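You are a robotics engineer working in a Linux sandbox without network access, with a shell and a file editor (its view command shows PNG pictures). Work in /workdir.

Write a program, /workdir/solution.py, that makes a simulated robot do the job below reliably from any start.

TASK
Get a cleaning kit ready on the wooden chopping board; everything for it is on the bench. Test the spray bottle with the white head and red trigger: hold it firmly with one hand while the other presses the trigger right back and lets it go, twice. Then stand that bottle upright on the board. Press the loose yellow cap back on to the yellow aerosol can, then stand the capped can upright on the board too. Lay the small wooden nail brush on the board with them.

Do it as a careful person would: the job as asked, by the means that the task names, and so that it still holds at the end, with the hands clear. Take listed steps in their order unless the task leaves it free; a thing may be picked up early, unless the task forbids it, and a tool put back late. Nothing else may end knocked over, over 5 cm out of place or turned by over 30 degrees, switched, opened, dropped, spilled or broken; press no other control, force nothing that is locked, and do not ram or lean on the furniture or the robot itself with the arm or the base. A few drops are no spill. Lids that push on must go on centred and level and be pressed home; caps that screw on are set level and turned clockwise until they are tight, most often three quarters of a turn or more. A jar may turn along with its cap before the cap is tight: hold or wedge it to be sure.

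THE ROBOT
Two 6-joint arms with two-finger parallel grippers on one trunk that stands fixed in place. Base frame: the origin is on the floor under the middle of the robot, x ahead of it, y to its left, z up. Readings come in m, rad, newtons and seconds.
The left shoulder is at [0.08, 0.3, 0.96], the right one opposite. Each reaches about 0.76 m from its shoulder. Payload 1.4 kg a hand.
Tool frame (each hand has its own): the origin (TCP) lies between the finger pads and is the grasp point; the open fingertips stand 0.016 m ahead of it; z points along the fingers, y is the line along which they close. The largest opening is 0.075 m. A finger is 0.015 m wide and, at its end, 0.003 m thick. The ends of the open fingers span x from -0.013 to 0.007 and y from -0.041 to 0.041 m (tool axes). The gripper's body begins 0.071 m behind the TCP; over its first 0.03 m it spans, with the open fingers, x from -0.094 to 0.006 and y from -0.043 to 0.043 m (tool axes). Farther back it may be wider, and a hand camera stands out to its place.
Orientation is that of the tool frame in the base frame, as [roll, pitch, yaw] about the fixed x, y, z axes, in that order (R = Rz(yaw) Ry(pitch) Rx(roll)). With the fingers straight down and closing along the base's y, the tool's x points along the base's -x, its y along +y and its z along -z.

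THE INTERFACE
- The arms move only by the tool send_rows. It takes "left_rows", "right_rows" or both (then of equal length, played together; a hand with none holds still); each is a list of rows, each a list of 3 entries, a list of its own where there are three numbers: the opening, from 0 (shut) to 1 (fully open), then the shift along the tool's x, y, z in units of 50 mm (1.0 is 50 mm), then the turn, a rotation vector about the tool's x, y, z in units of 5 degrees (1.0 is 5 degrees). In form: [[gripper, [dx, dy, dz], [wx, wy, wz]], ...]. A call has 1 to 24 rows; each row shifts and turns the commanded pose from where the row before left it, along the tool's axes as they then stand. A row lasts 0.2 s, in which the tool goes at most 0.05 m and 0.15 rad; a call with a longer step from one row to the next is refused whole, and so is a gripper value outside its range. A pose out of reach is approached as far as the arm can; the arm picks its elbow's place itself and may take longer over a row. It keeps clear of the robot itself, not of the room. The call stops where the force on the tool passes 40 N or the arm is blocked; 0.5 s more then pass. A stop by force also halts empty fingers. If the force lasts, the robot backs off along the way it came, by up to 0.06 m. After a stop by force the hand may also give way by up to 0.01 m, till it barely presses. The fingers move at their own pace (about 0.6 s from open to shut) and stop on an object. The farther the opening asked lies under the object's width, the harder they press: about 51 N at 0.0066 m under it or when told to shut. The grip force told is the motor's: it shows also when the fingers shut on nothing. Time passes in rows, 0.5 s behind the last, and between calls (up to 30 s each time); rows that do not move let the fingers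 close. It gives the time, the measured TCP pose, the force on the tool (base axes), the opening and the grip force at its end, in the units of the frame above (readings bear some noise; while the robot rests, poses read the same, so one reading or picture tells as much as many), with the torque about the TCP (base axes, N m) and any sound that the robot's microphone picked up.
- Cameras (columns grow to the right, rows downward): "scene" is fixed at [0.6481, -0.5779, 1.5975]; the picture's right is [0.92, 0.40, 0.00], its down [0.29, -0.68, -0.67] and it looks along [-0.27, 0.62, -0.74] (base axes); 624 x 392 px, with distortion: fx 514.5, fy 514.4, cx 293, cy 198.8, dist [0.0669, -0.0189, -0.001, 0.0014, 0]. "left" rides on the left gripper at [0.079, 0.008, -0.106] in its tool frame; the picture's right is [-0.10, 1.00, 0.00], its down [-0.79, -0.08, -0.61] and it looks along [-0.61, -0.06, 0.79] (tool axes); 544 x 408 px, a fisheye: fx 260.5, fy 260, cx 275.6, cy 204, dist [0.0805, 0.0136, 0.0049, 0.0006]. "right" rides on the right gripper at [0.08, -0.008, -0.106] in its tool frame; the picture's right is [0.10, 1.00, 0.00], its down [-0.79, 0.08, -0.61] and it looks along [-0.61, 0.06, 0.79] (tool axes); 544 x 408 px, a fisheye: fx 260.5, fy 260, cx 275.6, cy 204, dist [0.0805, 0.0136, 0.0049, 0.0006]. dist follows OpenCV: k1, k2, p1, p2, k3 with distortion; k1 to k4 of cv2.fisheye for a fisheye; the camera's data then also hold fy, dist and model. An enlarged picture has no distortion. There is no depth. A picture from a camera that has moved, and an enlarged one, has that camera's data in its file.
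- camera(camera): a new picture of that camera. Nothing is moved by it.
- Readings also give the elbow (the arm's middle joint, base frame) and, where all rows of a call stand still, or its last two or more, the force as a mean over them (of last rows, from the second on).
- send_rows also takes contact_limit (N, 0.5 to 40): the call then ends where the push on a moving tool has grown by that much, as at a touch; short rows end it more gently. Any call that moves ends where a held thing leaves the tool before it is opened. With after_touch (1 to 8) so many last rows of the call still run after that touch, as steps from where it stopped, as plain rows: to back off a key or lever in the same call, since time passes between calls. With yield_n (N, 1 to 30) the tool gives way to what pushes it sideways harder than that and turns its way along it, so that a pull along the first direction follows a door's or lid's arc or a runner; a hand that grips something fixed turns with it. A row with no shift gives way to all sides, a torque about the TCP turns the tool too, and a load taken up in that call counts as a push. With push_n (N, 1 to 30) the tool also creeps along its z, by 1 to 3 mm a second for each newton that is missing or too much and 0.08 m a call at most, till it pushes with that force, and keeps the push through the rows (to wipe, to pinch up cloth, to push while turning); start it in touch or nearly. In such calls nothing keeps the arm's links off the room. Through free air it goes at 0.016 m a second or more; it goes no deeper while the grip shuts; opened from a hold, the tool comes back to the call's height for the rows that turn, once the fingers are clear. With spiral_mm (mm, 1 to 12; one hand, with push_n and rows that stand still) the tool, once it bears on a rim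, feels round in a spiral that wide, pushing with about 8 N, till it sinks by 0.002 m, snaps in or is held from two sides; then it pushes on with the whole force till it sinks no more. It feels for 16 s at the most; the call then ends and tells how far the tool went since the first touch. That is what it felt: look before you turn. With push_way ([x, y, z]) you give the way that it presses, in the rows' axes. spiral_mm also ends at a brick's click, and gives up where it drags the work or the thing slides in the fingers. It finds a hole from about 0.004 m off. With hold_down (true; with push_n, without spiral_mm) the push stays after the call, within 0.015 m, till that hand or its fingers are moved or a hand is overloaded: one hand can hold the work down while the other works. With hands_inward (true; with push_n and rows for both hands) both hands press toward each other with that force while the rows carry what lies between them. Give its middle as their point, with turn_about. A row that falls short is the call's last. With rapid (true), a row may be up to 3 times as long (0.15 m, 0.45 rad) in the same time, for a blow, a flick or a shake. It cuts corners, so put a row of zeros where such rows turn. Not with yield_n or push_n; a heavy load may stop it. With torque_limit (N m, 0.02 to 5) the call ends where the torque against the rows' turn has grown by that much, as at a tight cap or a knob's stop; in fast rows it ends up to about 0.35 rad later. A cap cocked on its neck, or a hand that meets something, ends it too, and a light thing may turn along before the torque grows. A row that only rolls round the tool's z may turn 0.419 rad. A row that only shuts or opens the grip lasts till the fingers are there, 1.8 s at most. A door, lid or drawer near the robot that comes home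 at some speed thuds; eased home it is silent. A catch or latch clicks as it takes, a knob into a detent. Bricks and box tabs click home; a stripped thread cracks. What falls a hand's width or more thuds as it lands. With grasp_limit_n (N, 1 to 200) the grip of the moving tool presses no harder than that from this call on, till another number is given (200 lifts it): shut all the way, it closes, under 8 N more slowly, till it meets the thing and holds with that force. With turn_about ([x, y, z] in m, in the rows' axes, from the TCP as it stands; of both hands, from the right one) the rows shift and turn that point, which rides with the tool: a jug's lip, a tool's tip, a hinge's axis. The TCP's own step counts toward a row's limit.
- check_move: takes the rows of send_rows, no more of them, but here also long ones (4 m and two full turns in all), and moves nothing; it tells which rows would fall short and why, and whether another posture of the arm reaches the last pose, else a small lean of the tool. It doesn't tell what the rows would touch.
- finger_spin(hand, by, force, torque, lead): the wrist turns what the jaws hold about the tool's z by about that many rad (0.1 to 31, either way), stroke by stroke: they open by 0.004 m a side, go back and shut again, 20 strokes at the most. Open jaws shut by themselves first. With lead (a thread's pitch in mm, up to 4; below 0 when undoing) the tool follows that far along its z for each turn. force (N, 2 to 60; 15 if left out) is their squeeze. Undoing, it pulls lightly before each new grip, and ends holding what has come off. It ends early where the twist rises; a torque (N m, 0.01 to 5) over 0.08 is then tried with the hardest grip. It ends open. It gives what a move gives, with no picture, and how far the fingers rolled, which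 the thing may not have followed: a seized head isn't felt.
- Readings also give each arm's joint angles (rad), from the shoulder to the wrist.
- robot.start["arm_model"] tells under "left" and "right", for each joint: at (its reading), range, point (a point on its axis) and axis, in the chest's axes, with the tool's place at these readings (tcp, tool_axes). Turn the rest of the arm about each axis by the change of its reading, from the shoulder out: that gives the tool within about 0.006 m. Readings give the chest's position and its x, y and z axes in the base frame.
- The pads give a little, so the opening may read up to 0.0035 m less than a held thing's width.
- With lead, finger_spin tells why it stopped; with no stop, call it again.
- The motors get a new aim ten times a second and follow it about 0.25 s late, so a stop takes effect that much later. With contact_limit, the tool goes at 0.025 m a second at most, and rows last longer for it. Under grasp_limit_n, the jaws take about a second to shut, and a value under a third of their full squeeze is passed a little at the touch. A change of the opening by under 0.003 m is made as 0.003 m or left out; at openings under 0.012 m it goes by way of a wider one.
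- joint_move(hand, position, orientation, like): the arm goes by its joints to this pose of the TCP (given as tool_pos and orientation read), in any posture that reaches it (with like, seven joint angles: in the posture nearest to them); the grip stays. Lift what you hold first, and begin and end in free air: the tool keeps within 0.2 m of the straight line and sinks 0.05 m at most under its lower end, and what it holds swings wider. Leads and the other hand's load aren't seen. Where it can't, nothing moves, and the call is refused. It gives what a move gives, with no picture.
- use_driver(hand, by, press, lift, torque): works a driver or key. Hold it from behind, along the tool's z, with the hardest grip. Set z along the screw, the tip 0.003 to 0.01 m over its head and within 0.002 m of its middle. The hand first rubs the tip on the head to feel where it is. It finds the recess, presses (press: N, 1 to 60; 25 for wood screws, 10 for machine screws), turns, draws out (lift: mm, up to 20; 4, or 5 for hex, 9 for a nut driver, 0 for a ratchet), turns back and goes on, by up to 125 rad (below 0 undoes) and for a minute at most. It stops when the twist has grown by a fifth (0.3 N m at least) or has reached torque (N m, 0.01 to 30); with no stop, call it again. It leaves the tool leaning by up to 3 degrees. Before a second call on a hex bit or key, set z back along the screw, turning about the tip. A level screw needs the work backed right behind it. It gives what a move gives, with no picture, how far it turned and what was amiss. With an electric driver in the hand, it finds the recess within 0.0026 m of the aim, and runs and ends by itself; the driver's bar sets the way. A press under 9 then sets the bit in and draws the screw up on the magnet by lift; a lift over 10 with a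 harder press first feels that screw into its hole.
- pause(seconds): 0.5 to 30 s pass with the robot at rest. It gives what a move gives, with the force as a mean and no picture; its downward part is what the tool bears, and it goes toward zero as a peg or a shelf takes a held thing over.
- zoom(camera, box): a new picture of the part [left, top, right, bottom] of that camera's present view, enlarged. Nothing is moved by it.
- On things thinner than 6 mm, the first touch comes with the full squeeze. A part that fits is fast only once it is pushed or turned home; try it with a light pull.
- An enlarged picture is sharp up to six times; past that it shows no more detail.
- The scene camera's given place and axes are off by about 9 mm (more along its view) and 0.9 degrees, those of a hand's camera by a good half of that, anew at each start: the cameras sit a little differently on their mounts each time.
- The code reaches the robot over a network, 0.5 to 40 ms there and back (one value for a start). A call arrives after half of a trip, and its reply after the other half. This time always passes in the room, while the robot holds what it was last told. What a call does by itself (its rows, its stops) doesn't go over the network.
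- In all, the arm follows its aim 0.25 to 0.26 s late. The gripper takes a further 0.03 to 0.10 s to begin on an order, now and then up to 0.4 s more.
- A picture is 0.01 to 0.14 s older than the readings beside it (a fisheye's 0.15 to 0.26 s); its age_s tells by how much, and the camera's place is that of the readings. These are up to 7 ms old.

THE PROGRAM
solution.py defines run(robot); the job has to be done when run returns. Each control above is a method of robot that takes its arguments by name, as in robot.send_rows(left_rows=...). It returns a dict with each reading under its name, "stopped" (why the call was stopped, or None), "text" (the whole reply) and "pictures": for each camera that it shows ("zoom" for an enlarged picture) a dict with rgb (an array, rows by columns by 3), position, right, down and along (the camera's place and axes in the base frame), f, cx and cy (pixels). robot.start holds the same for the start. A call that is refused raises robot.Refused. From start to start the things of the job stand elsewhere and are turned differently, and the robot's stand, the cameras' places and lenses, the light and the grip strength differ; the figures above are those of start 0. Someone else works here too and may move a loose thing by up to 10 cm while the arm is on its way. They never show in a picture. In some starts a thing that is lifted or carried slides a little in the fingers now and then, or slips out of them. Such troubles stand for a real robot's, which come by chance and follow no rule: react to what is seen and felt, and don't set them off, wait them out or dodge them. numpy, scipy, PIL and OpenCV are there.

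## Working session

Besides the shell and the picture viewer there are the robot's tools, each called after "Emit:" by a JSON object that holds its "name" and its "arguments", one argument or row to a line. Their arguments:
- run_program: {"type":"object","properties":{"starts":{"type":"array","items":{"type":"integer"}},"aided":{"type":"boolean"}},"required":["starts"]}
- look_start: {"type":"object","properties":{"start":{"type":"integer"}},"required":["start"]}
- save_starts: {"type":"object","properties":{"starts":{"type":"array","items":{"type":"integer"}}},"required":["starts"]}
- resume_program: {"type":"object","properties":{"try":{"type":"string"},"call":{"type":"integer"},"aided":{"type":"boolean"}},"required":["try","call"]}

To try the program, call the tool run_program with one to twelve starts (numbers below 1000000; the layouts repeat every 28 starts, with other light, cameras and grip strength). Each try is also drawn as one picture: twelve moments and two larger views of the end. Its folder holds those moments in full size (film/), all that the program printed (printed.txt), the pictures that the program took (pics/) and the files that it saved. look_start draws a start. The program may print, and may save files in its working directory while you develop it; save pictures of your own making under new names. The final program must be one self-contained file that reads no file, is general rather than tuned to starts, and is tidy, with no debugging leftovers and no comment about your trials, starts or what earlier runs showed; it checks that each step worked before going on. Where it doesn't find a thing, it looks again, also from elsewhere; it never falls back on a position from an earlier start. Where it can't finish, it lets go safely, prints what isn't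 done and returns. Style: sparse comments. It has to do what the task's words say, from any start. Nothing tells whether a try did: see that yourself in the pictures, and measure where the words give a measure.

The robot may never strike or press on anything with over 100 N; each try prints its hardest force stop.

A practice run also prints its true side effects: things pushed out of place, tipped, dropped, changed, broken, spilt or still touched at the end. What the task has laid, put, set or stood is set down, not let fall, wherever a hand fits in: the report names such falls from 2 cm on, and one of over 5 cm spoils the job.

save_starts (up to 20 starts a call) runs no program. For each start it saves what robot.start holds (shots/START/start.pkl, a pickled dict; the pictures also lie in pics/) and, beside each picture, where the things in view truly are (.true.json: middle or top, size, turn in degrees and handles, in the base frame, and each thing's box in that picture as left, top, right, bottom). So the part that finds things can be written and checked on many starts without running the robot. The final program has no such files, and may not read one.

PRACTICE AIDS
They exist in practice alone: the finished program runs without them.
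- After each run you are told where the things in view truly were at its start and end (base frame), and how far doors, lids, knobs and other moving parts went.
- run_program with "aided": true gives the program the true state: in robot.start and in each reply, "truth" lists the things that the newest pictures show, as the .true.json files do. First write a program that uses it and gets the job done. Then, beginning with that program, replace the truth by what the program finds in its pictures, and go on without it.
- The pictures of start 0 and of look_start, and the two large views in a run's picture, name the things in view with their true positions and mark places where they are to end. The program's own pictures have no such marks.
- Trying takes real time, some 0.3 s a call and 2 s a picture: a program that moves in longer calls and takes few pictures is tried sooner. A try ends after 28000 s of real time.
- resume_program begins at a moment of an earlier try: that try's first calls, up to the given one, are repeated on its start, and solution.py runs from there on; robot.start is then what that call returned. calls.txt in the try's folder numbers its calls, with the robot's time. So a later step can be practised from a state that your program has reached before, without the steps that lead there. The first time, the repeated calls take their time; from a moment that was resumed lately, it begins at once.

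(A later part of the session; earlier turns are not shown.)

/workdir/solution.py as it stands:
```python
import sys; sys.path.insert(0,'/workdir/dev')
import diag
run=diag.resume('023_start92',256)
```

```bash
cd /workdir && cat src/e_eyes.py
```

```text
# ---------------------------------------------------------------- seeing

CELL = .005
SUPPORTED = .36
WELL_SEEN = .004

# How far a thing may lie from where it is expected: shifts in m, turns in rad.
STANDING = [.005, .005, .0015, .003, .003, .08]
GRIPPED = [.005, .005, .005, .01, .01, .03]
SLIPPING = [.005, .005, .007, .05, .05, .06]
ROUGHLY = [.02, .02, .0005, .003, .003, .4]

# How far from an outline its edges are sought, round by round.
WIDE = (.02, .012, .008, .006)
NARROW = (.006, .006)


def level_grid(low, high, z):
    x, y = (np.arange(a, b + CELL / 2, CELL) for a, b in zip(low[:2], high[:2]))
    return np.stack(np.meshgrid(x, y, z, indexing="ij"), axis=-1)[:, :, 0]


def with_tint(colour, shades):
    weights, least, most = COLOURS[colour]
    return np.concatenate([shades, np.clip(shades @ np.float32(weights), least, most)[..., None]], axis=-1)


class Sight:
    """A view as it shows one thing: whatever else may stand before that thing is blanked out."""

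    def __init__(self, view, things=(), thing=None, within=np.inf):
        self.view = view
        self.shades = np.log(cv2.GaussianBlur(np.float32(view.rgb), (0, 0), .8) + 40) - view.arm.cast
        mask = np.zeros(view.rgb.shape[:2], np.uint8)
        if thing and thing.parts[-1].colour in ("wood", "brown"):
            mask = cv2.erode(np.uint8(self.shades[..., 0] - self.shades[..., 2] < .1), np.ones((3, 3)))
        others = [(other.pose(other.shell), np.zeros(1)) for other in things
                  if other is not thing and other.pose and not other.flat]
        around = unit(np.array(list(product((-1, 0, 1), repeat=3))))
        for centres, radii in view.solids + others:
            points = (centres[:, None] + radii[:, None, None] * around).reshape(-1, 3)
            points = points[view.pose.local(points)[:, 2] > .025]
            if len(points) and np.linalg.norm(points - view.pose.p, axis=1).min() < within:
                cv2.fillConvexPoly(mask, cv2.convexHull(np.int32(view.project(points))), 1)
        self.shades[cv2.dilate(mask, np.ones((5, 5))) > 0] = np.nan

    def sample(self, pixels):
        if not pixels.size:
            return np.zeros((*pixels.shape[:2], 3))
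        return cv2.remap(self.shades, np.float32(pixels), None, cv2.INTER_LINEAR, borderValue=[np.nan] * 3)

    def layer(self, grid, colour="any"):
        return with_tint(colour, self.sample(self.view.project(grid)))

    def crossings(self, thing, pose, offsets):
        """Lines across a thing's outline: their middles and directions, and the evidence for an edge along them."""
        points, normals, colours = thing.outline(pose, self.view.pose.p)
        pixels = self.view.project(points[:, None] + offsets[:, None] * normals[:, None])
        step = np.gradient(pixels, axis=1)
        inner, outer = (self.sample(pixels + side * (.7 * step + unit(step))) for side in (-1, 1))
        evidence = np.zeros(pixels.shape[:2])
        for colour in set(colours):
            change = with_tint(colour, inner[colours == colour]) - with_tint(colour, outer[colours == colour])
            contrast = np.linalg.norm(change[..., :3] @ (np.eye(3) - .2), axis=-1)
            evidence[colours == colour] = np.log1p(contrast / .025) + np.arcsinh(change[..., 3] / .15)
        seen = np.isfinite(evidence[:, len(offsets) // 2]) & (np.isfinite(evidence).mean(axis=1) > .6)
        evidence = evidence[seen]
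        return points[seen], normals[seen], np.nan_to_num(evidence - np.nanmean(evidence, axis=1, keepdims=True))


class Fit:
    """A thing's outline drawn on to the edges in pictures, each of which may be a little shifted or blurred."""

    def __init__(self, thing, expected, sights, spread, pivot=None, reaches=WIDE):
        self.pose, moved = expected, np.zeros(6)
        pivot = expected(thing.middle) if pivot is None else pivot
        for reach in reaches:
            offsets = np.linspace(-reach, reach, 41)
            by_pose, by_sight, spreads, evidence = [], [], [spread], []
            for sight in sights:
                points, normals, along = sight.crossings(thing, self.pose, offsets)
                by_pose.append(np.c_[normals, np.cross(points - pivot, normals)])
                by_sight.append(np.c_[normals, np.ones(len(points))])
                spreads.append(.0003 + np.linalg.norm(pivot - sight.view.pose.p) * np.r_[[sight.view.doubt] * 3, .001])
                evidence.append(along)
            J, evidence = np.c_[np.vstack(by_pose), block_diag(*by_sight)], np.vstack(evidence)
            prior, odds, change = np.concatenate(spreads) ** -2., np.exp(1.5 * evidence), np.zeros(J.shape[1])
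            for blur in np.geomspace(.3, .12, 8) * reach:
                apart = offsets - (J @ change)[:, None]
                pull = odds * np.exp(-.5 * (apart / blur) ** 2) * reach / blur / 50
                weight = .15 / blur ** 2 * J.T / (pull.sum(axis=1) + 1 + .3 * odds.mean(axis=1))
                covariance = np.linalg.inv(.7 * weight * pull.sum(axis=1) @ J + np.diag(prior))
                change += covariance @ (weight @ (pull * apart).sum(axis=1)
                                        - prior * (change + np.pad(moved, (0, len(change) - 6))))
            moved += change[:6]
            self.pose = Pose(pivot + moved[:3], turn(moved[3:])) @ Pose(-pivot) @ expected
        self.lines, self.shifts = len(evidence), change[6:].reshape(-1, 4)[:, :3]
        found = np.tanh((evidence * (np.abs(apart) < .0012)).sum(axis=1) / 3)
        overall, normals = found.sum() / (self.lines + 15), J[:, :3]
        weakest = eigvalsh(normals.T * found @ normals + 5 * overall * np.eye(3), normals.T @ normals + 5 * np.eye(3))[0]
        self.support = (overall + weakest) / 2 - min(.14, .05 * np.linalg.norm(moved[:3]) / spread[0])
        self.doubt = np.sqrt(eigvalsh(covariance[:3, :3])[-1])


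def slopes(sights, grid, colour="any"):
    """How shades and tint change along a level grid's two axes, as far as the pictures agree on it."""
    layers = np.stack(np.gradient([sight.layer(grid, colour) for sight in sights], .5, axis=(1, 2)), axis=-1)
    return np.nansum(np.clip(layers, -.3, .3), axis=0) / (np.isfinite(layers).sum(axis=0) + .3)


def colour_scores(thing, sights, ground, yaws):
    """High where all pictures show a thing's colours inside its level sections, but not around them."""
    window = level_grid([-.085] * 2, [.085] * 2, 0)
    scores = np.zeros((len(yaws), *ground.shape[:2]))
    levels = [(part, z) for part in thing.parts if part.colour in TELLING
              for z in np.arange(part.z[0] + .006, part.z[-1], .03)]
    for part, z in levels:
        layers = np.ma.masked_invalid([sight.layer(ground + z * Z, part.colour)[..., 3] for sight in sights])
        layers -= np.ma.median(layers, axis=(1, 2), keepdims=True)
        layer = np.clip(layers.mean(axis=0) - layers.std(axis=0), 0, .4).filled(0)
        for score, yaw in zip(scores, yaws):
            x, y, _ = np.moveaxis(upright([0, 0, 0], yaw).local(window), -1, 0)
            gap = part.level_distance(x, y, z)
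            inner, outer = gap < 0, np.abs(gap - .02) < .015
            score += cv2.filter2D(layer, -1, inner / inner.sum() - 1.3 * outer / outer.sum())
    return scores


def rim_scores(thing, sights, ground, yaws):
    """High where edges run all round the top of a flat thing."""
    window = level_grid([-.165] * 2, [.165] * 2, 0)
    scores = np.zeros((len(yaws), *ground.shape[:2]))
    size = thing.shell.max(axis=0)
    slope = slopes(sights, ground + size * Z, thing.parts[0].top)[..., 3, :]
    for (score, yaw), axis, side in product(zip(scores, yaws), (0, 1), (1, -1)):
        pose = upright([0, 0, 0], yaw)
        local = side * pose.local(window)
        beside = np.abs(local[..., 1 - axis]) < size[1 - axis]
        narrow, broad = (beside * np.exp(-((local - size)[..., axis] / width) ** 2) for width in (.005, .02))
        votes = np.tanh(-side * slope @ pose.R[:2, axis] / .12)
        score += np.tanh(cv2.filter2D(votes, -1, narrow / narrow.sum() - broad / broad.sum()) / .25)
    return scores


def front_edge(ground, slope):
    """The line beyond which the bench's lit top begins, as a pose with its x pointing on to it."""
    votes, choices = np.tanh(slope[..., 1, 0] / .2).ravel(), []
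    for yaw in np.arange(-19, 19, .5):
        profile = np.bincount(np.int32(upright([0, 0, 0], yaw).local(ground)[..., 0].ravel() / CELL), votes)
        profile = gaussian_filter(profile, .8) - np.roll(gaussian_filter(profile, 2), -4)
        choices.append((profile.max(), yaw, (profile.argmax() + .5) * CELL))
    _, yaw, depth = max(choices)
    return upright([0, 0, 0], yaw) @ Pose(depth * X)


class Eyes:
    """Keeps the room's things where the hands' cameras show them."""

    def __init__(self, body, room):
        self.body, self.room = body, room
        self.ground = self.edge = self.clutter = None

    def survey(self):
        room, views = self.room, self.body.survey()
        x, _, z = self.body.landmarks.cloud.T
        room.bench = z[(np.exp(-((z[:, None] - z) / .004) ** 2) @ (x < 1.1)).argmax()] + .0015
        self.ground = level_grid([.25, -.7], [.95, .7], room.bench)
        for arm in self.body.arms:
            shades = np.array([Sight(view).layer(self.ground[40:100]) for view in views if view.arm is arm])
            arm.cast += np.nanmedian(shades[..., :3] - shades[..., 1:2], axis=(0, 1, 2)) - BENCH_HUE
        self.edge = front_edge(self.ground, slopes([Sight(view) for view in views], self.ground))
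        for thing in room.things:
            self.search(thing, views)
        slope = slopes([Sight(view, room.things) for view in views], self.ground)
        self.clutter = gaussian_filter(np.clip(np.abs(slope).max(axis=(2, 3)) / .04 - 1, 0, 1), 5)

    def bare_spots(self):
        """Places well within the bench's edge, and how much shows around each besides bare wood."""
        depth = self.edge.local(self.ground[::2, ::2])[..., 0]
        within = (depth > .05) & (depth < .25)
        return self.room.resting(self.ground[::2, ::2][within]), self.clutter[::2, ::2][within]

    def sights(self, thing, views):
        if not thing.pose:
            return [Sight(view, self.room.things, thing) for view in views]
        higher = [other for other in self.room.things
                  if other.pose and other.pose(other.shell)[:, 2].max() > thing.pose.p[2] + .036]
        return [Sight(view, higher, thing, np.linalg.norm(thing.pose(thing.middle) - view.pose.p)) for view in views]

    def accept(self, thing, fit):
        arm = self.room.holder(thing)
        thing.pose, thing.seen_at, thing.doubt = fit.pose, fit.pose, fit.doubt
        if arm:
            arm.grasp = arm.pose.inverse() @ thing.pose
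        else:
            thing.pose = upright(fit.pose(thing.middle) - thing.middle, fit.pose.yaw)

    def search(self, thing, views, radius=np.inf):
        """Looks for a thing on the bench and the board, all over or round its last place."""
        ground = self.ground if thing.flat else self.room.resting(self.ground)
        reach = np.min([np.linalg.norm(ground - arm.base.p, axis=-1) for arm in self.body.arms], axis=0)
        allowed = (self.edge.local(ground)[..., 0] > 0) & (reach < .75)
        if thing.pose:
            allowed &= np.linalg.norm((ground - thing.pose.p)[..., :2], axis=-1) < radius
        sights, yaws = self.sights(thing, views), np.arange(0, thing.period or 1, 4 if thing.flat else 15)
        scores = (rim_scores if thing.flat else colour_scores)(thing, sights[-16:], ground, yaws) * allowed
        peaks = np.argwhere((scores == maximum_filter(scores, 7, mode="wrap")) & (scores > max(.6 * scores.max(), .1)))
        choices = []
        for i, j, k in peaks[np.argsort(-scores[tuple(peaks.T)])[:5]]:
            fit = Fit(thing, upright(ground[j, k], yaws[i]), sights, ROUGHLY)
            if fit.support > SUPPORTED - 10 * thing.blur and fit.lines > 50:
                choices.append((scores[i, j, k] * fit.support ** 2 * min(fit.lines, 120), fit))
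        if choices:
            self.accept(thing, max(choices, key=lambda choice: choice[0])[1])
        return bool(choices)

    def track(self, thing, views):
        arm, sights = self.room.holder(thing), self.sights(thing, views)
        still, moved, pivot = (GRIPPED, SLIPPING, arm.pose.p) if arm else (STANDING, STANDING, None)
        fits = [Fit(thing, thing.pose, sights, still, pivot, NARROW)]
        guesses = [thing.pose @ Pose(-slide * Z) for slide in np.arange(0, .6 * thing.middle[2], .018) if arm]
        fits += [Fit(thing, pose, sights, moved, pivot) for pose in guesses + [thing.seen_at if arm else thing.pose]]
        return max(fits, key=lambda fit: fit.support + .02 * (fit is fits[0]))

    def measure(self, things, views):
        """Where there are two things, the second is measured against the part of the first that is next to it."""
        points = np.vstack([thing.pose(thing.shell) for thing in things])
        close = [self.body.enlarge(view, points[things[-1].distance(points) < .08]) for view in views]
        for thing in things:
            fit, thing.doubt = self.track(thing, close), np.inf
            if thing.blur:
                thing.doubt = 0.0 if self.room.holder(thing) or self.search(thing, views, .14) else np.inf
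            elif fit.support > SUPPORTED:
                self.accept(thing, fit)
                close = [view.pinned(shift) for view, shift in zip(close, fit.shifts)]
            elif not self.room.holder(thing) and self.search(thing, views, .14):
                thing.doubt += WELL_SEEN

    def observe(self, *things, arms=None):
        """Measures these things closely, and any other that seems to have left its place."""
        views = [self.body.look(arm) for arm in arms or self.body.arms]
        if things:
            self.measure(things, views)
        for thing in self.room.things:
            if thing.pose and not (thing in things or thing.blur or self.room.holder(thing)):
                fit = self.track(thing, views)
                if fit.lines > 50 and fit.support < .27:
                    self.measure([thing], views)
        return views
```

```bash
cd /workdir && sed -n 1,330p src/f_job.py
```

```text
# ---------------------------------------------------------------- the job

STAND_OFF = .075
PINCH_STAND_OFF = .05
HOVER = .025
BOTTLE_HOLD = Pose([-.01, 0, .102], pointing(0, 11))
PINCH = Pose([.0075, 0, .191], pointing(-104, -20)).back(.008)  # one finger before the trigger, one behind the collar
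LOOKOUTS = [(.34, .23, .27), (.32, .13, .3), (.39, .36, .27), (.3, .3, .18)]


def facing(arm, hold, spot, skew=0.0):
    """The upright pose on a spot at which a hand with this hold points away from its shoulder."""
    return upright(spot, bearing(spot - arm.base.p) + skew + 90 - bearing(hold.R[:, 1]))


def risk(gap):
    return np.exp(-np.asarray(gap) / .01)


class Job:
    """Each step starts from the room as it is, so it can be taken up again after a setback."""

    def __init__(self, robot):
        self.body = Body(robot)
        self.left, self.right = self.body.arms
        self.can, self.bottle, self.cap, self.brush, self.board = things = make_things()
        self.room = Room(self.body.arms, list(things))
        self.eyes = Eyes(self.body, self.room)
        self.sprays = self.setbacks = 0

    def steps(self):
        return [("find the things", self.find_things),
                ("test the spray bottle", self.test_bottle),
                ("stand the bottle on the board", lambda: self.put_on_board(self.bottle, self.can, self.brush)),
                ("press the cap on to the can", self.cap_can),
                ("stand the can on the board", lambda: self.put_on_board(self.can, self.brush)),
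                ("lay the nail brush on the board", lambda: self.put_on_board(self.brush)),
                ("check the kit with the hands clear", self.check_kit)]

    def persist(self, step, tries=8):
        for self.setbacks in range(tries):
            try:
                if self.setbacks:
                    self.recover()
                return step()
            except Unfinished as setback:
                if self.setbacks == tries - 1:
                    raise
                print(f"Trying again: {setback}.")

    def recover(self):
        for arm in self.body.arms:
            if arm.near and not arm.held:
                self.let_go(arm)
        self.look_for_missing()

    def give_up(self):
        for arm in self.body.arms:
            with suppress(Unfinished):
                if arm.held:
                    self.put_back(arm)
                elif arm.near:
                    self.let_go(arm)

    # ------------------------------------------------------------ looking

    def find_things(self):
        if not self.body.landmarks:
            self.eyes.survey()
        self.look_for_missing()

    def watch(self, arm, thing, lookout=0):
        """Draws an idle hand back to where its camera sees a thing below the fingers."""
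        point = thing.pose(thing.middle) if thing.pose else np.array([.55, 0, self.room.bench])
        ahead, aside, height = LOOKOUTS[lookout]
        aside = aside if lookout else np.clip(arm.side * point[1] + .15, aside, .4)
        for out, lower in product(np.arange(0, .16, .05), np.arange(0, .13, .02)):
            place = np.array([ahead, arm.side * (aside + out), self.room.bench + height - lower])
            down = np.degrees(np.arctan2((place - point)[2], np.hypot(*(place - point)[:2]) + .13))
            tool = Pose(place, pointing(np.clip(bearing(point - place), -65, 65), down + 16))
            if arm.slack(arm.posture(tool)) > .08 and self.room.clearances(arm, arm.posture(tool)).min() > .005:
                self.go(arm, tool, watchful=False)
                return

    def look_for_missing(self):
        for thing in self.room.things:
            views, idle = [], [arm for arm in self.body.arms if not arm.held]
            for lookout in range(len(LOOKOUTS)):
                if thing.doubt < WELL_SEEN:
                    break
                for arm in idle:
                    with suppress(Unfinished):
                        self.watch(arm, thing, lookout)
                views += self.eyes.observe(thing) if thing.pose else self.eyes.observe()
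                if thing.doubt > WELL_SEEN and not self.room.holder(thing):
                    self.eyes.search(thing, views, np.inf if lookout > 1 else .14)
            if thing.doubt == np.inf:
                if self.room.holder(thing):
                    self.put_back(self.room.holder(thing))
                raise Unfinished(f"the {thing.name} can't be found")

    def confirm(self, *things, within=.012, needed=True, arms=None):
        """Looks, and breaks the step off if one of these isn't seen or if anything has moved."""
        before = [(thing, thing.pose) for thing in self.room.things]
        self.eyes.observe(*things, arms=arms)
        for thing, pose in before:
            distance, angle = (pose @ Pose(thing.middle)).gap(thing.pose @ Pose(thing.middle))
            if distance > within + thing.blur or thing.period and angle > .2 + 10 * thing.blur:
                raise Unfinished(f"the {thing.name} has moved")
            if needed and thing in things and thing.doubt > WELL_SEEN:
                raise Unfinished(f"the {thing.name} isn't seen well")

    # ------------------------------------------------------------ moving about

    def go(self, arm, goal, watchful=True):
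        path = self.room.route(arm, goal)
        if path is None:
            raise Unfinished(f"the {arm.name} arm finds no free way")
        gone = np.cumsum(np.linalg.norm(np.diff(chain(arm.base, path)[0][-1], axis=0), axis=1))
        legs = int(gone[-1] / .16 * watchful) + 1
        stops = [0, *np.searchsorted(gone, gone[-1] * np.arange(1, legs) / legs) + 1, len(path)]
        for first, last in zip(stops, stops[1:]):
            if first:
                self.confirm(*filter(None, [arm.held]), needed=False)
            stopped = self.body.follow({arm: path[first:last + 1]}, .1 if arm.held else .16, rest=1)
            if stopped or arm.pose.gap(arm.forward(path[:last + 1][-1]))[0] > .03:
                raise Unfinished(f"the {arm.name} arm didn't get where it was sent")

    def other(self, arm):
        return self.left if arm is self.right else self.right

    # ------------------------------------------------------------ taking and putting

    def holds(self, thing, arm):
        """Poses of the tool on a thing, each with a penalty."""
        place, outward = thing.pose.p, bearing(thing.pose.p - arm.base.p)
        if thing is self.bottle:
            return [(thing.pose @ upright([0, 0, 0], skew) @ BOTTLE_HOLD, abs(skew) / 50) for skew in range(-24, 25, 8)]
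        if thing is self.brush:
            return [(thing.pose @ Pose((.027 + higher) * Z, turn(X * np.radians(lean)) @ pointing(end + skew, dip)),
                     abs(skew) / 60 + abs(lean) / 40 + abs(dip - 62) / 200 + 100 * higher)
                    for end, skew, lean, dip, higher in product((0, 180), range(-30, 31, 10), range(-20, 21, 10),
                                                                (85, 72, 62, 54, 47), (0, .008, .016))]
        if thing is self.cap:
            ways = [(.027, dip) for dip in (56, 50, 64, 45, 41)]
        else:  # high enough for the gripper's body to pass over the can
            ways = [(max(.135, thing.shell[:, 2].max() - .032 / np.sin(np.radians(dip))), dip) for dip in (20, 12, 28)]
        return [(Pose(place + height * Z, pointing(outward + skew, dip)).back(-.003), abs(skew) / 300 + rank / 20)
                for skew in range(-60, 61, 15) for rank, (height, dip) in enumerate(ways)]

    def best_hold(self, thing, destination):
        """A hold that is free to come at, and with which the thing can be brought where it goes."""
        choices = []
        for arm in self.body.arms if thing in (self.can, self.brush) else [self.right]:
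            for tool, penalty in self.holds(thing, arm):
                path = np.array([arm.posture(tool.back(d)) for d in np.linspace(0, STAND_OFF, 5)])
                slack = min(arm.slack(path).min(), arm.slack(arm.posture(tool.moved(.05 * Z))))
                if slack < .03:
                    continue
                gap = self.room.clearances(arm, path, FULL_OPENING, (thing, self.other(arm)))[1:].min()
                if gap > .002:
                    hold = thing.pose.inverse() @ tool
                    arrival = facing(arm, hold, destination + HOVER * Z) @ hold
                    penalty += min(risk(arm.slack(arm.posture(arrival)) / 10), 2)
                    penalty += ((arm is self.left) != (thing is self.brush)) + risk(gap) + risk(slack / 10)
                    choices.append((penalty + .1 * self.setbacks * self.room.random.random(), arm, hold))
        if not choices:
            thing.doubt = np.inf
            raise Unfinished(f"no hand can get at the {thing.name}")
        return min(choices, key=lambda choice: choice[0])[1:]

    def take(self, thing, destination):
        body, arm = self.body, self.room.holder(thing)
        if arm and np.linalg.norm(arm.grasp.inverse().p - arm.gripped_at) > thing.leeway:
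            self.put_back(arm)
        if self.room.holder(thing):
            return arm
        arm, hold = self.best_hold(thing, destination)
        self.watch(self.other(arm), thing)
        self.go(arm, (thing.pose @ hold).back(STAND_OFF))
        self.confirm(thing)
        arm.near, tool = thing, thing.pose @ hold
        body.straight(arm, tool.back(.045), tool)
        body.settle(arm, tool, .003)
        if not thing.blur:
            self.confirm(thing, within=.007, arms=[arm])
        body.grip(arm, 0, thing.squeeze)
        if abs(arm.width - thing.width) > .007:
            raise Unfinished(f"the fingers missed the {thing.name}")
        arm.hold(thing)
        body.bear(arm, thing.weight)
        body.straight(arm, tool.moved(HOVER * Z), rest=1)
        self.confirm(thing, within=.007)
        return arm

    def set_down(self, arm, place):
        thing = arm.held
        self.go(arm, arm.bringing(place.moved(HOVER * Z)))
        self.confirm(thing, within=.02, needed=False)
        self.lower(arm, place)
        self.confirm(thing, within=.02)

    def put_back(self, arm):
        """Sets a load down right below if it is level and free there, else where it was taken from."""
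        thing, room = arm.held, self.room
        place = upright(room.resting(thing.pose(thing.middle)), thing.pose.yaw)
        foot = room.resting(place(thing.parts[0].rings[0]))
        gaps = room.clearances(arm, self.body.line(arm, arm.pose, arm.bringing(place)), ignore=[self.board])[1:]
        if np.ptp(foot[:, 2]) or self.eyes.edge.local(foot)[:, 0].min() < 0 or gaps.min() < -.003:
            place = arm.taken_from
            self.go(arm, arm.bringing(place.moved(HOVER * Z)), watchful=False)
        self.lower(arm, place)

    def lower(self, arm, place):
        height = np.clip((arm.held.pose.p - place.p)[2], 0, .012)
        self.body.straight(arm, arm.bringing(place.moved(height * Z)), arm.bringing(place), speed=.03)
        self.body.bear(arm, -1.5)
        self.let_go(arm)

    def let_go(self, arm, distance=STAND_OFF):
        """Takes the strain off, opens, and draws the fingers away from the thing they are at."""
        thing, arm.held = arm.near, None
        self.body.bear(arm, 0)
        self.body.grip(arm, thing.opening)
        self.body.straight(arm, arm.pose.back(distance).moved(.005 * Z))
        if arm.opening < 1:
            self.body.grip(arm, FULL_OPENING)
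        arm.near = None
        if not self.room.holder(thing):
            foot = self.can.pose(CAP_SEAT * Z) if thing is self.cap and self.cap_offset() < .02 else None
            thing.pose = upright(self.room.resting(thing.pose(thing.middle)) if foot is None else foot, thing.pose.yaw)
            thing.doubt = np.inf

    def placing_costs(self, thing, arm, hold, options, ignore):
        """For places on the board (x, y and the hand's skew): the thing's poses, their costs, and the room taken."""
        poses = [facing(arm, hold, self.room.resting(self.board.pose([x, y, 0])), skew) for x, y, skew in options]
        postures = np.array([[arm.posture(step) for step in (tool, tool.back(STAND_OFF), tool.moved(HOVER * Z))]
                             for pose in poses for tool in [pose @ hold]])
        cost = risk(np.maximum(arm.slack(postures).min(axis=1) - .05, -.1) / 4)
        cost += risk([2 * self.rim_gap(thing, pose) - .016 - thing.blur for pose in poses])
        centres, radii = arm.balls(postures, thing.opening, loaded=False)
        centres = np.concatenate([centres.reshape(len(poses), -1, 3), [pose(thing.shell) for pose in poses]], axis=1)
        radii = np.pad(np.tile(radii, 3), (0, len(thing.shell)))
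        for standing in self.room.things:
            if standing not in (*ignore, self.board):
                cost += risk((standing.distance(centres) - radii).min(axis=1))
        cost += [4 * pose.gap(thing.pose)[0] ** 2 for pose in poses] + (options[:, 2] / 200) ** 2
        return poses, cost, centres, radii

    def board_place(self, arm, later):
        """A place for the held thing that leaves room for later ones and the hands that bring them."""
        jobs = [(arm.held, arm, arm.grasp.inverse())]
        for thing in later:
            with suppress(Unfinished):
                jobs.append((thing, *self.best_hold(thing, self.board.pose(BOARD_TOP * Z))))
        best = np.zeros((len(jobs), 3))
        for spread, count in ((1, 100), (.4, 50), (.15, 40)):
            options = best[:, None] + spread * self.room.random.uniform(-1, 1, (len(jobs), count, 3)) * [.095, .055, 45]
            options[:, 0] = best
            total, laid = 0, []
            for axis, (thing, hand, hold) in enumerate(jobs):
                poses, cost, centres, radii = self.placing_costs(thing, hand, hold, options[axis], [arm.held, *later])
                total = np.expand_dims(total, axis) + cost
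                for earlier_axis, (earlier, places) in enumerate(laid):
                    gaps = [(earlier.distance(centres, place) - radii).min(axis=1) for place in places]
                    total = total + np.expand_dims(risk(gaps), [i for i in range(axis) if i != earlier_axis])
                laid.append((thing, poses))
            choice = np.unravel_index(total.argmin(), total.shape)
            best = options[range(len(jobs)), choice]
        return laid[0][1][choice[0]]

    def rim_gap(self, thing, pose):
        """How far inside the board's edge the foot of a thing stays."""
        foot = self.board.pose.local(pose(thing.parts[0].rings[0]))
        return (self.board.shell.max(axis=0) - np.abs(foot))[:, :2].min()

    def on_board(self, thing):
        return not self.room.holder(thing) and self.rim_gap(thing, thing.pose) > .005

    def put_on_board(self, thing, *later):
        if not self.on_board(thing):
            arm = self.take(thing, self.board.pose(BOARD_TOP * Z))
            self.watch(self.other(arm), self.board)
            self.confirm(self.board)
            self.set_down(arm, self.board_place(arm, later))
        if not self.on_board(thing):
            raise Unfinished(f"the {thing.name} stands too near the board's edge")

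    # ------------------------------------------------------------ the spray bottle

    def testing_place(self):
        """Where both hands reach the bottle with ease, close above the board."""
        tools = [(self.right, BOTTLE_HOLD), (self.left, PINCH), (self.left, PINCH.back(PINCH_STAND_OFF))]

        def merit(place):
            slack = min(arm.slack(arm.posture(place @ tool)) for arm, tool in tools)
            return min(slack, .18 + .03 * self.setbacks) + min(self.rim_gap(self.bottle, place), .03) / 2

        return max((upright([x, y, self.room.bench + BOARD_TOP + .03], yaw) for x, y, yaw in
                    product(np.arange(.46, .69, .025), np.arange(-.1, .19, .025), range(40, 81, 10))), key=merit)

    def make_way(self):
        """Stands the can aside, out of the bottle's way and where it can be capped."""
        arm, can = self.right, self.can
        tools = [place @ BOTTLE_HOLD for place in
                 (self.bottle.pose, self.testing_place(), facing(arm, BOTTLE_HOLD, self.board.pose.p))]
        stops = [arm.posture(tool) for tool in (tools[0].back(.1), *tools)]
        swept = np.vstack([between(a, b, .1) for a, b in zip(stops, stops[1:])]
                          + [arm.posture(min(self.holds(self.cap, arm), key=lambda hold: hold[1])[0])])
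        centres, radii = arm.balls(swept, FULL_OPENING, loaded=False)

        def cost(spot):
            place, reach = upright(spot), np.hypot(*(spot - arm.base.p)[:2])
            gaps = [(can.distance(centres, place) - radii).min(), .49 - reach, reach - .33]
            gaps += [thing.distance(place(can.shell)).min() - .01 for thing in self.room.things if thing is not can]
            return risk(gaps).sum() + np.linalg.norm(spot - can.pose.p)

        if self.room.holder(can) or cost(can.pose.p) > .3:
            spots, clutter = self.eyes.bare_spots()
            spot = spots[np.argmin([cost(spot) for spot in spots] + clutter)]
            arm = self.take(can, spot)
            self.set_down(arm, facing(arm, arm.grasp.inverse(), spot))

    def test_bottle(self):
        body, bottle, presser = self.body, self.bottle, self.left
        if not self.room.holder(bottle):
            self.make_way()
        place = self.testing_place()
```

```bash
cd /workdir && sed -n 331,800p src/f_job.py
```

```text
        holder = self.take(bottle, place.p)
        self.go(holder, holder.bringing(place))
        self.confirm(bottle)
        self.go(presser, (bottle.pose @ PINCH).back(PINCH_STAND_OFF))
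        self.confirm(bottle, arms=[presser])
        presser.near, tool = bottle, bottle.pose @ PINCH
        body.straight(presser, tool.back(.03))
        body.settle(presser, tool.back(.03), .002)
        body.straight(presser, tool, speed=.03)
        body.settle(presser, tool, .003)
        while self.sprays < 2:
            body.heard = ""
            body.grip(presser, 0)
            if not (.045 < presser.width < .059 and "click" in body.heard):
                raise Unfinished("the trigger didn't go right back")
            body.grip(presser, FULL_OPENING)
            self.sprays += 1
        self.let_go(presser, PINCH_STAND_OFF)

    # ------------------------------------------------------------ the cap

    def cap_offset(self):
        return np.linalg.norm(self.cap.pose.p - self.can.pose(CAP_SEAT * Z))

    def cap_centred(self, tolerance):
        aside = np.hypot(*self.can.pose.local(self.cap.pose.p)[:2])
        return self.cap.doubt < WELL_SEEN and aside < tolerance and self.cap_offset() < .005 and self.cap.pose.tilt < 3

    def cap_can(self):
        if self.setbacks % 2 or self.room.holder(self.cap) or not self.cap_centred(.002):
            self.seat_cap()
        if "snap" not in self.body.heard:
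            self.press_home(self.right)
        if "snap" not in self.body.heard:
            raise Unfinished("the cap didn't snap on")
        self.room.things.remove(self.cap)
        self.can.build(CAPPED_CAN)

    def seat_cap(self):
        body, can, cap = self.body, self.can, self.cap
        arm = self.take(cap, can.pose(.235 * Z))

        def over_can(height):
            return arm.bringing(facing(arm, arm.grasp.inverse(), can.pose(height * Z)))

        self.watch(self.other(arm), can)
        self.go(arm, over_can(.252))
        self.confirm(can, cap, within=.008)
        try:
            body.straight(arm, over_can(.236), speed=.02)
            body.straight(arm, over_can(.22), speed=.02)
            self.confirm(can, cap, within=.008)
            for tolerance in np.linspace(.001, .002, 6):
                body.straight(arm, over_can(.22), over_can(CAP_SEAT + .001), speed=.02)
                if self.cap_centred(tolerance):
                    self.confirm(can, cap, within=.008)
                    if self.cap_centred(tolerance + .0005):
                        self.let_go(arm)
                        self.eyes.observe(can, cap)
                        return
            raise Unfinished("the cap won't centre on the can")
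        finally:
            if arm.held:
                body.straight(arm, arm.pose.moved((.252 - can.pose.local(cap.pose.p)[2]) * Z), speed=.03)

    def press_home(self, arm):
        if not self.cap_centred(.0025):
            raise Unfinished("the cap doesn't sit true on the can")
        body, top = self.body, self.cap.pose(.04 * Z)
        for dip in range(70, 20, -3):
            tool = Pose(top, pointing(bearing(top - arm.base.p), dip)) @ Pose(-FINGERTIP)
            if arm.slack(arm.posture(tool.moved(.02 * Z))) > .15:
                break
        body.grip(arm, 0)
        self.go(arm, tool.moved(.02 * Z))
        body.straight(arm, tool.moved(.006 * Z), speed=.03)
        body.settle(arm, tool.moved(.006 * Z), .003)
        body.straight(arm, tool.moved(-.004 * Z), speed=.02)
        body.bear(arm, -2)
        touch, q = arm.pose.p, arm.q
        for force in range(5, 30 + self.setbacks, 3):
            stopped = body.bear(arm, -force, q, rows=2)
            if stopped or "snap" in body.heard or np.hypot(*(arm.pose.p - touch)[:2]) > .008:
                break
        body.bear(arm, 0, q, rows=6)
        body.straight(arm, tool.moved(.02 * Z))
        body.grip(arm, FULL_OPENING)

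    def check_kit(self):
        kit = self.bottle, self.can, self.brush
        for thing in kit:
            self.put_on_board(thing)
        for arm in self.body.arms:
            self.watch(arm, self.board)
        self.confirm(self.board)


def run(robot):
    job = Job(robot)
    steps = job.steps()
    for done, (_, step) in enumerate(steps):
        try:
            job.persist(step)
        except (Unfinished, robot.Refused) as reason:
            job.give_up()
            print(f"Stopped because {reason}. Not done: {'; '.join(name for name, _ in steps[done:])}.")
            return
    print("The cleaning kit is ready on the board.")
```

```bash
cd /workdir && cat src/*.py > solution.py && python3 -c "import solution; print('ok')" && wc solution.py && (python3 -m pyflakes solution.py || true) && cat dev/sol_diag.py && cat dev/diag.py | head -120
```

```text
ok
 1514  8440 75429 solution.py
import sys; sys.path.insert(0,'/workdir/dev')
from diag import run
# runs the real Job, logs fits against the truth, and stores a snapshot at each look
import sys,os,pickle,time,glob; sys.path[:0]=['/workdir/dev','/workdir/tmp']
import main,harness
from main import *
NAMES={'can':'wood polish can','spray bottle':'citrus spray bottle','cap':'can cap','nail brush':'nail brush','board':'wooden board'}
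LISTS=('BOTTLE','CAN','CAP','CAPPED_CAN','BRUSH','BOARD')
class P(pickle.Pickler):
    def persistent_id(s,o):
        if isinstance(o,list):
            for n in LISTS:
                if o is getattr(main,n): return ('parts',n)
        if isinstance(o,Landmarks): return ('land',)
        if isinstance(o,harness.Rec): return ('robot',)
        if isinstance(o,np.ndarray):
            if o.ndim==3 and id(o) in RGB and RGB[id(o)][1]==o[::50,::50].sum(): return ('rgb',RGB[id(o)][0])
            if o.ndim==2 and o.shape[1]==128 and S['step']: return ('none',)
            if o is S['J'].eyes.ground: return ('ground',o[0,0,2])
def load(d,name,robot=None):
    class U(pickle.Unpickler):
        def persistent_load(s,i):
            if i[0]=='parts': return getattr(main,i[1])
            if i[0]=='land':
                if d not in LAND: LAND[d]=pickle.load(open(d+'/land.pkl','rb'))
                return LAND[d]
            if i[0]=='ground': return level_grid([.25,-.7],[.95,.7],i[1])
            if i[0]=='rgb': return np.ascontiguousarray(cv2.imread(f'{d}/v{i[1]}.png')[...,::-1])
            return robot
    return U(open(f'{d}/{name}','rb')).load()
RGB={}; S={}; LAND={}
def err(t,T):
    T=T.get(NAMES[t.name])
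    if not T or not t.pose: return ''
    h={'can':.1093,'spray bottle':.0995,'cap':.02,'nail brush':.017,'board':.011}[t.name]
    e=(t.pose(h*Z)-T['centre'])*1e3
    return f"e[{e[0]:.0f} {e[1]:.0f} {e[2]:.0f}]"+(f" y{wrap(t.pose.yaw-T['yaw'],t.period):.0f}" if t.period else '')+(f" tilt {t.pose.tilt:.0f}/{T.get('tilt',0)}" if t.pose.tilt>.5 or T.get('tilt') else '')
def snap(**k):
    r=S['r']; P(open(f's{r.n:04d}.pkl','wb')).dump(dict(J=S['J'],T=dict(r.truth),step=S['step'],**k))
def patch(cls,name):
    def deco(f):
        old=getattr(cls,name); setattr(cls,name,lambda *a,**k:f(old,*a,**k))
    return deco
def install():
    def note(v,cam):
        RGB[id(v.rgb)]=(f"{S['r'].n:03d}_{cam}",v.rgb[::50,::50].sum()); S['views'].append(v); cv2.imwrite(f"v{RGB[id(v.rgb)][0]}.png",v.rgb[...,::-1]); return v
    @patch(Body,'look')
    def _(old,s,arm): return note(old(s,arm),arm.name)
    @patch(Body,'enlarge')
    def _(old,s,view,*a,**k):
        v=old(s,view,*a,**k); S['close'].append(v)
        if v is not view: note(v,'zoom'); S['views'].pop()
        return v
    @patch(Eyes,'track')
    def _(old,s,t,views):
        f=old(s,t,views); S['fits'][t.name]=f; return f
    @patch(Eyes,'search')
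    def _(old,s,t,views,*a,**k):
        b=t.pose; r=old(s,t,views,*a,**k); print('      search',t.name,a,r,(t.pose.p-b.p if b else t.pose.p).round(3) if r else '',err(t,S['r'].truth)); return r
    @patch(Eyes,'survey')
    def _(old,s):
        S.update(views=[],close=[],fits={})
        try: old(s)
        finally: pickle.dump(s.body.landmarks,open('land.pkl','wb')); snap(views=S['views'],close=[],targets=[],before={})
        print('  bench',round(s.room.bench,4),'cloud',len(s.body.landmarks.cloud),'edge',s.edge.local(s.room.things[1].pose.p)[0].round(3) if s.room.things[1].pose else None)
    @patch(Eyes,'observe')
    def _(old,s,*ts,**k):
        S.update(views=[],close=[],fits={}); before={t.name:t.pose for t in s.room.things}; r=old(s,*ts,**k); R=S['r']
        f=sys._getframe(2); where=[]
        while f and f.f_code.co_name not in('persist','<lambda>','go_on'): where.append(f.f_code.co_name); f=f.f_back
        line=f"  {R.n} {'<'.join(w for w in where if w!='confirm')}:"
        for t in s.room.things:
            F=S['fits'].get(t.name)
            if t in ts: line+=f" | {t.name.upper()}{'*' if s.room.holder(t) else ''} s{F.support:.2f} n{F.lines} d{t.doubt*1e3:.1f} m{np.linalg.norm(t.pose(t.middle)-before[t.name](t.middle))*1e3:.0f} {err(t,R.truth)}"
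        line+='  ('+' '.join(f"{t.name[-3:]} {F.support:.2f}/{F.lines}" for t in s.room.things for F in [S['fits'].get(t.name)] if F and t not in ts)+')'
        print(line); snap(views=S['views'],close=S['close'],targets=[t.name for t in ts],before=before,fits=S['fits'],where=where); return r
def go_on(r,J,first=0):
    S.update(r=r,J=J); install(); steps=J.steps()
    for i,(name,step) in list(enumerate(steps))[first:]:
        print('==',name,r.n,r.t); S['step']=i
        try: J.persist(step)
        except (Unfinished,r.Refused) as e:
            print('GAVE UP',e); J.give_up(); return
    print('DONE',r.n,r.t)
@harness.wrap
def run(r): go_on(r,Job(r))
def resume(d,n):
    @harness.wrap
    def run(r):
        r.n=n; s=load('/workdir/runs/'+d,f's{n:04d}.pkl',r); __import__('show').fresh(s['J']); pickle.dump(s['J'].body.landmarks,open('land.pkl','wb')); go_on(r,s['J'],s['step'])
    return run
python3.13: No module named pyflakes
```

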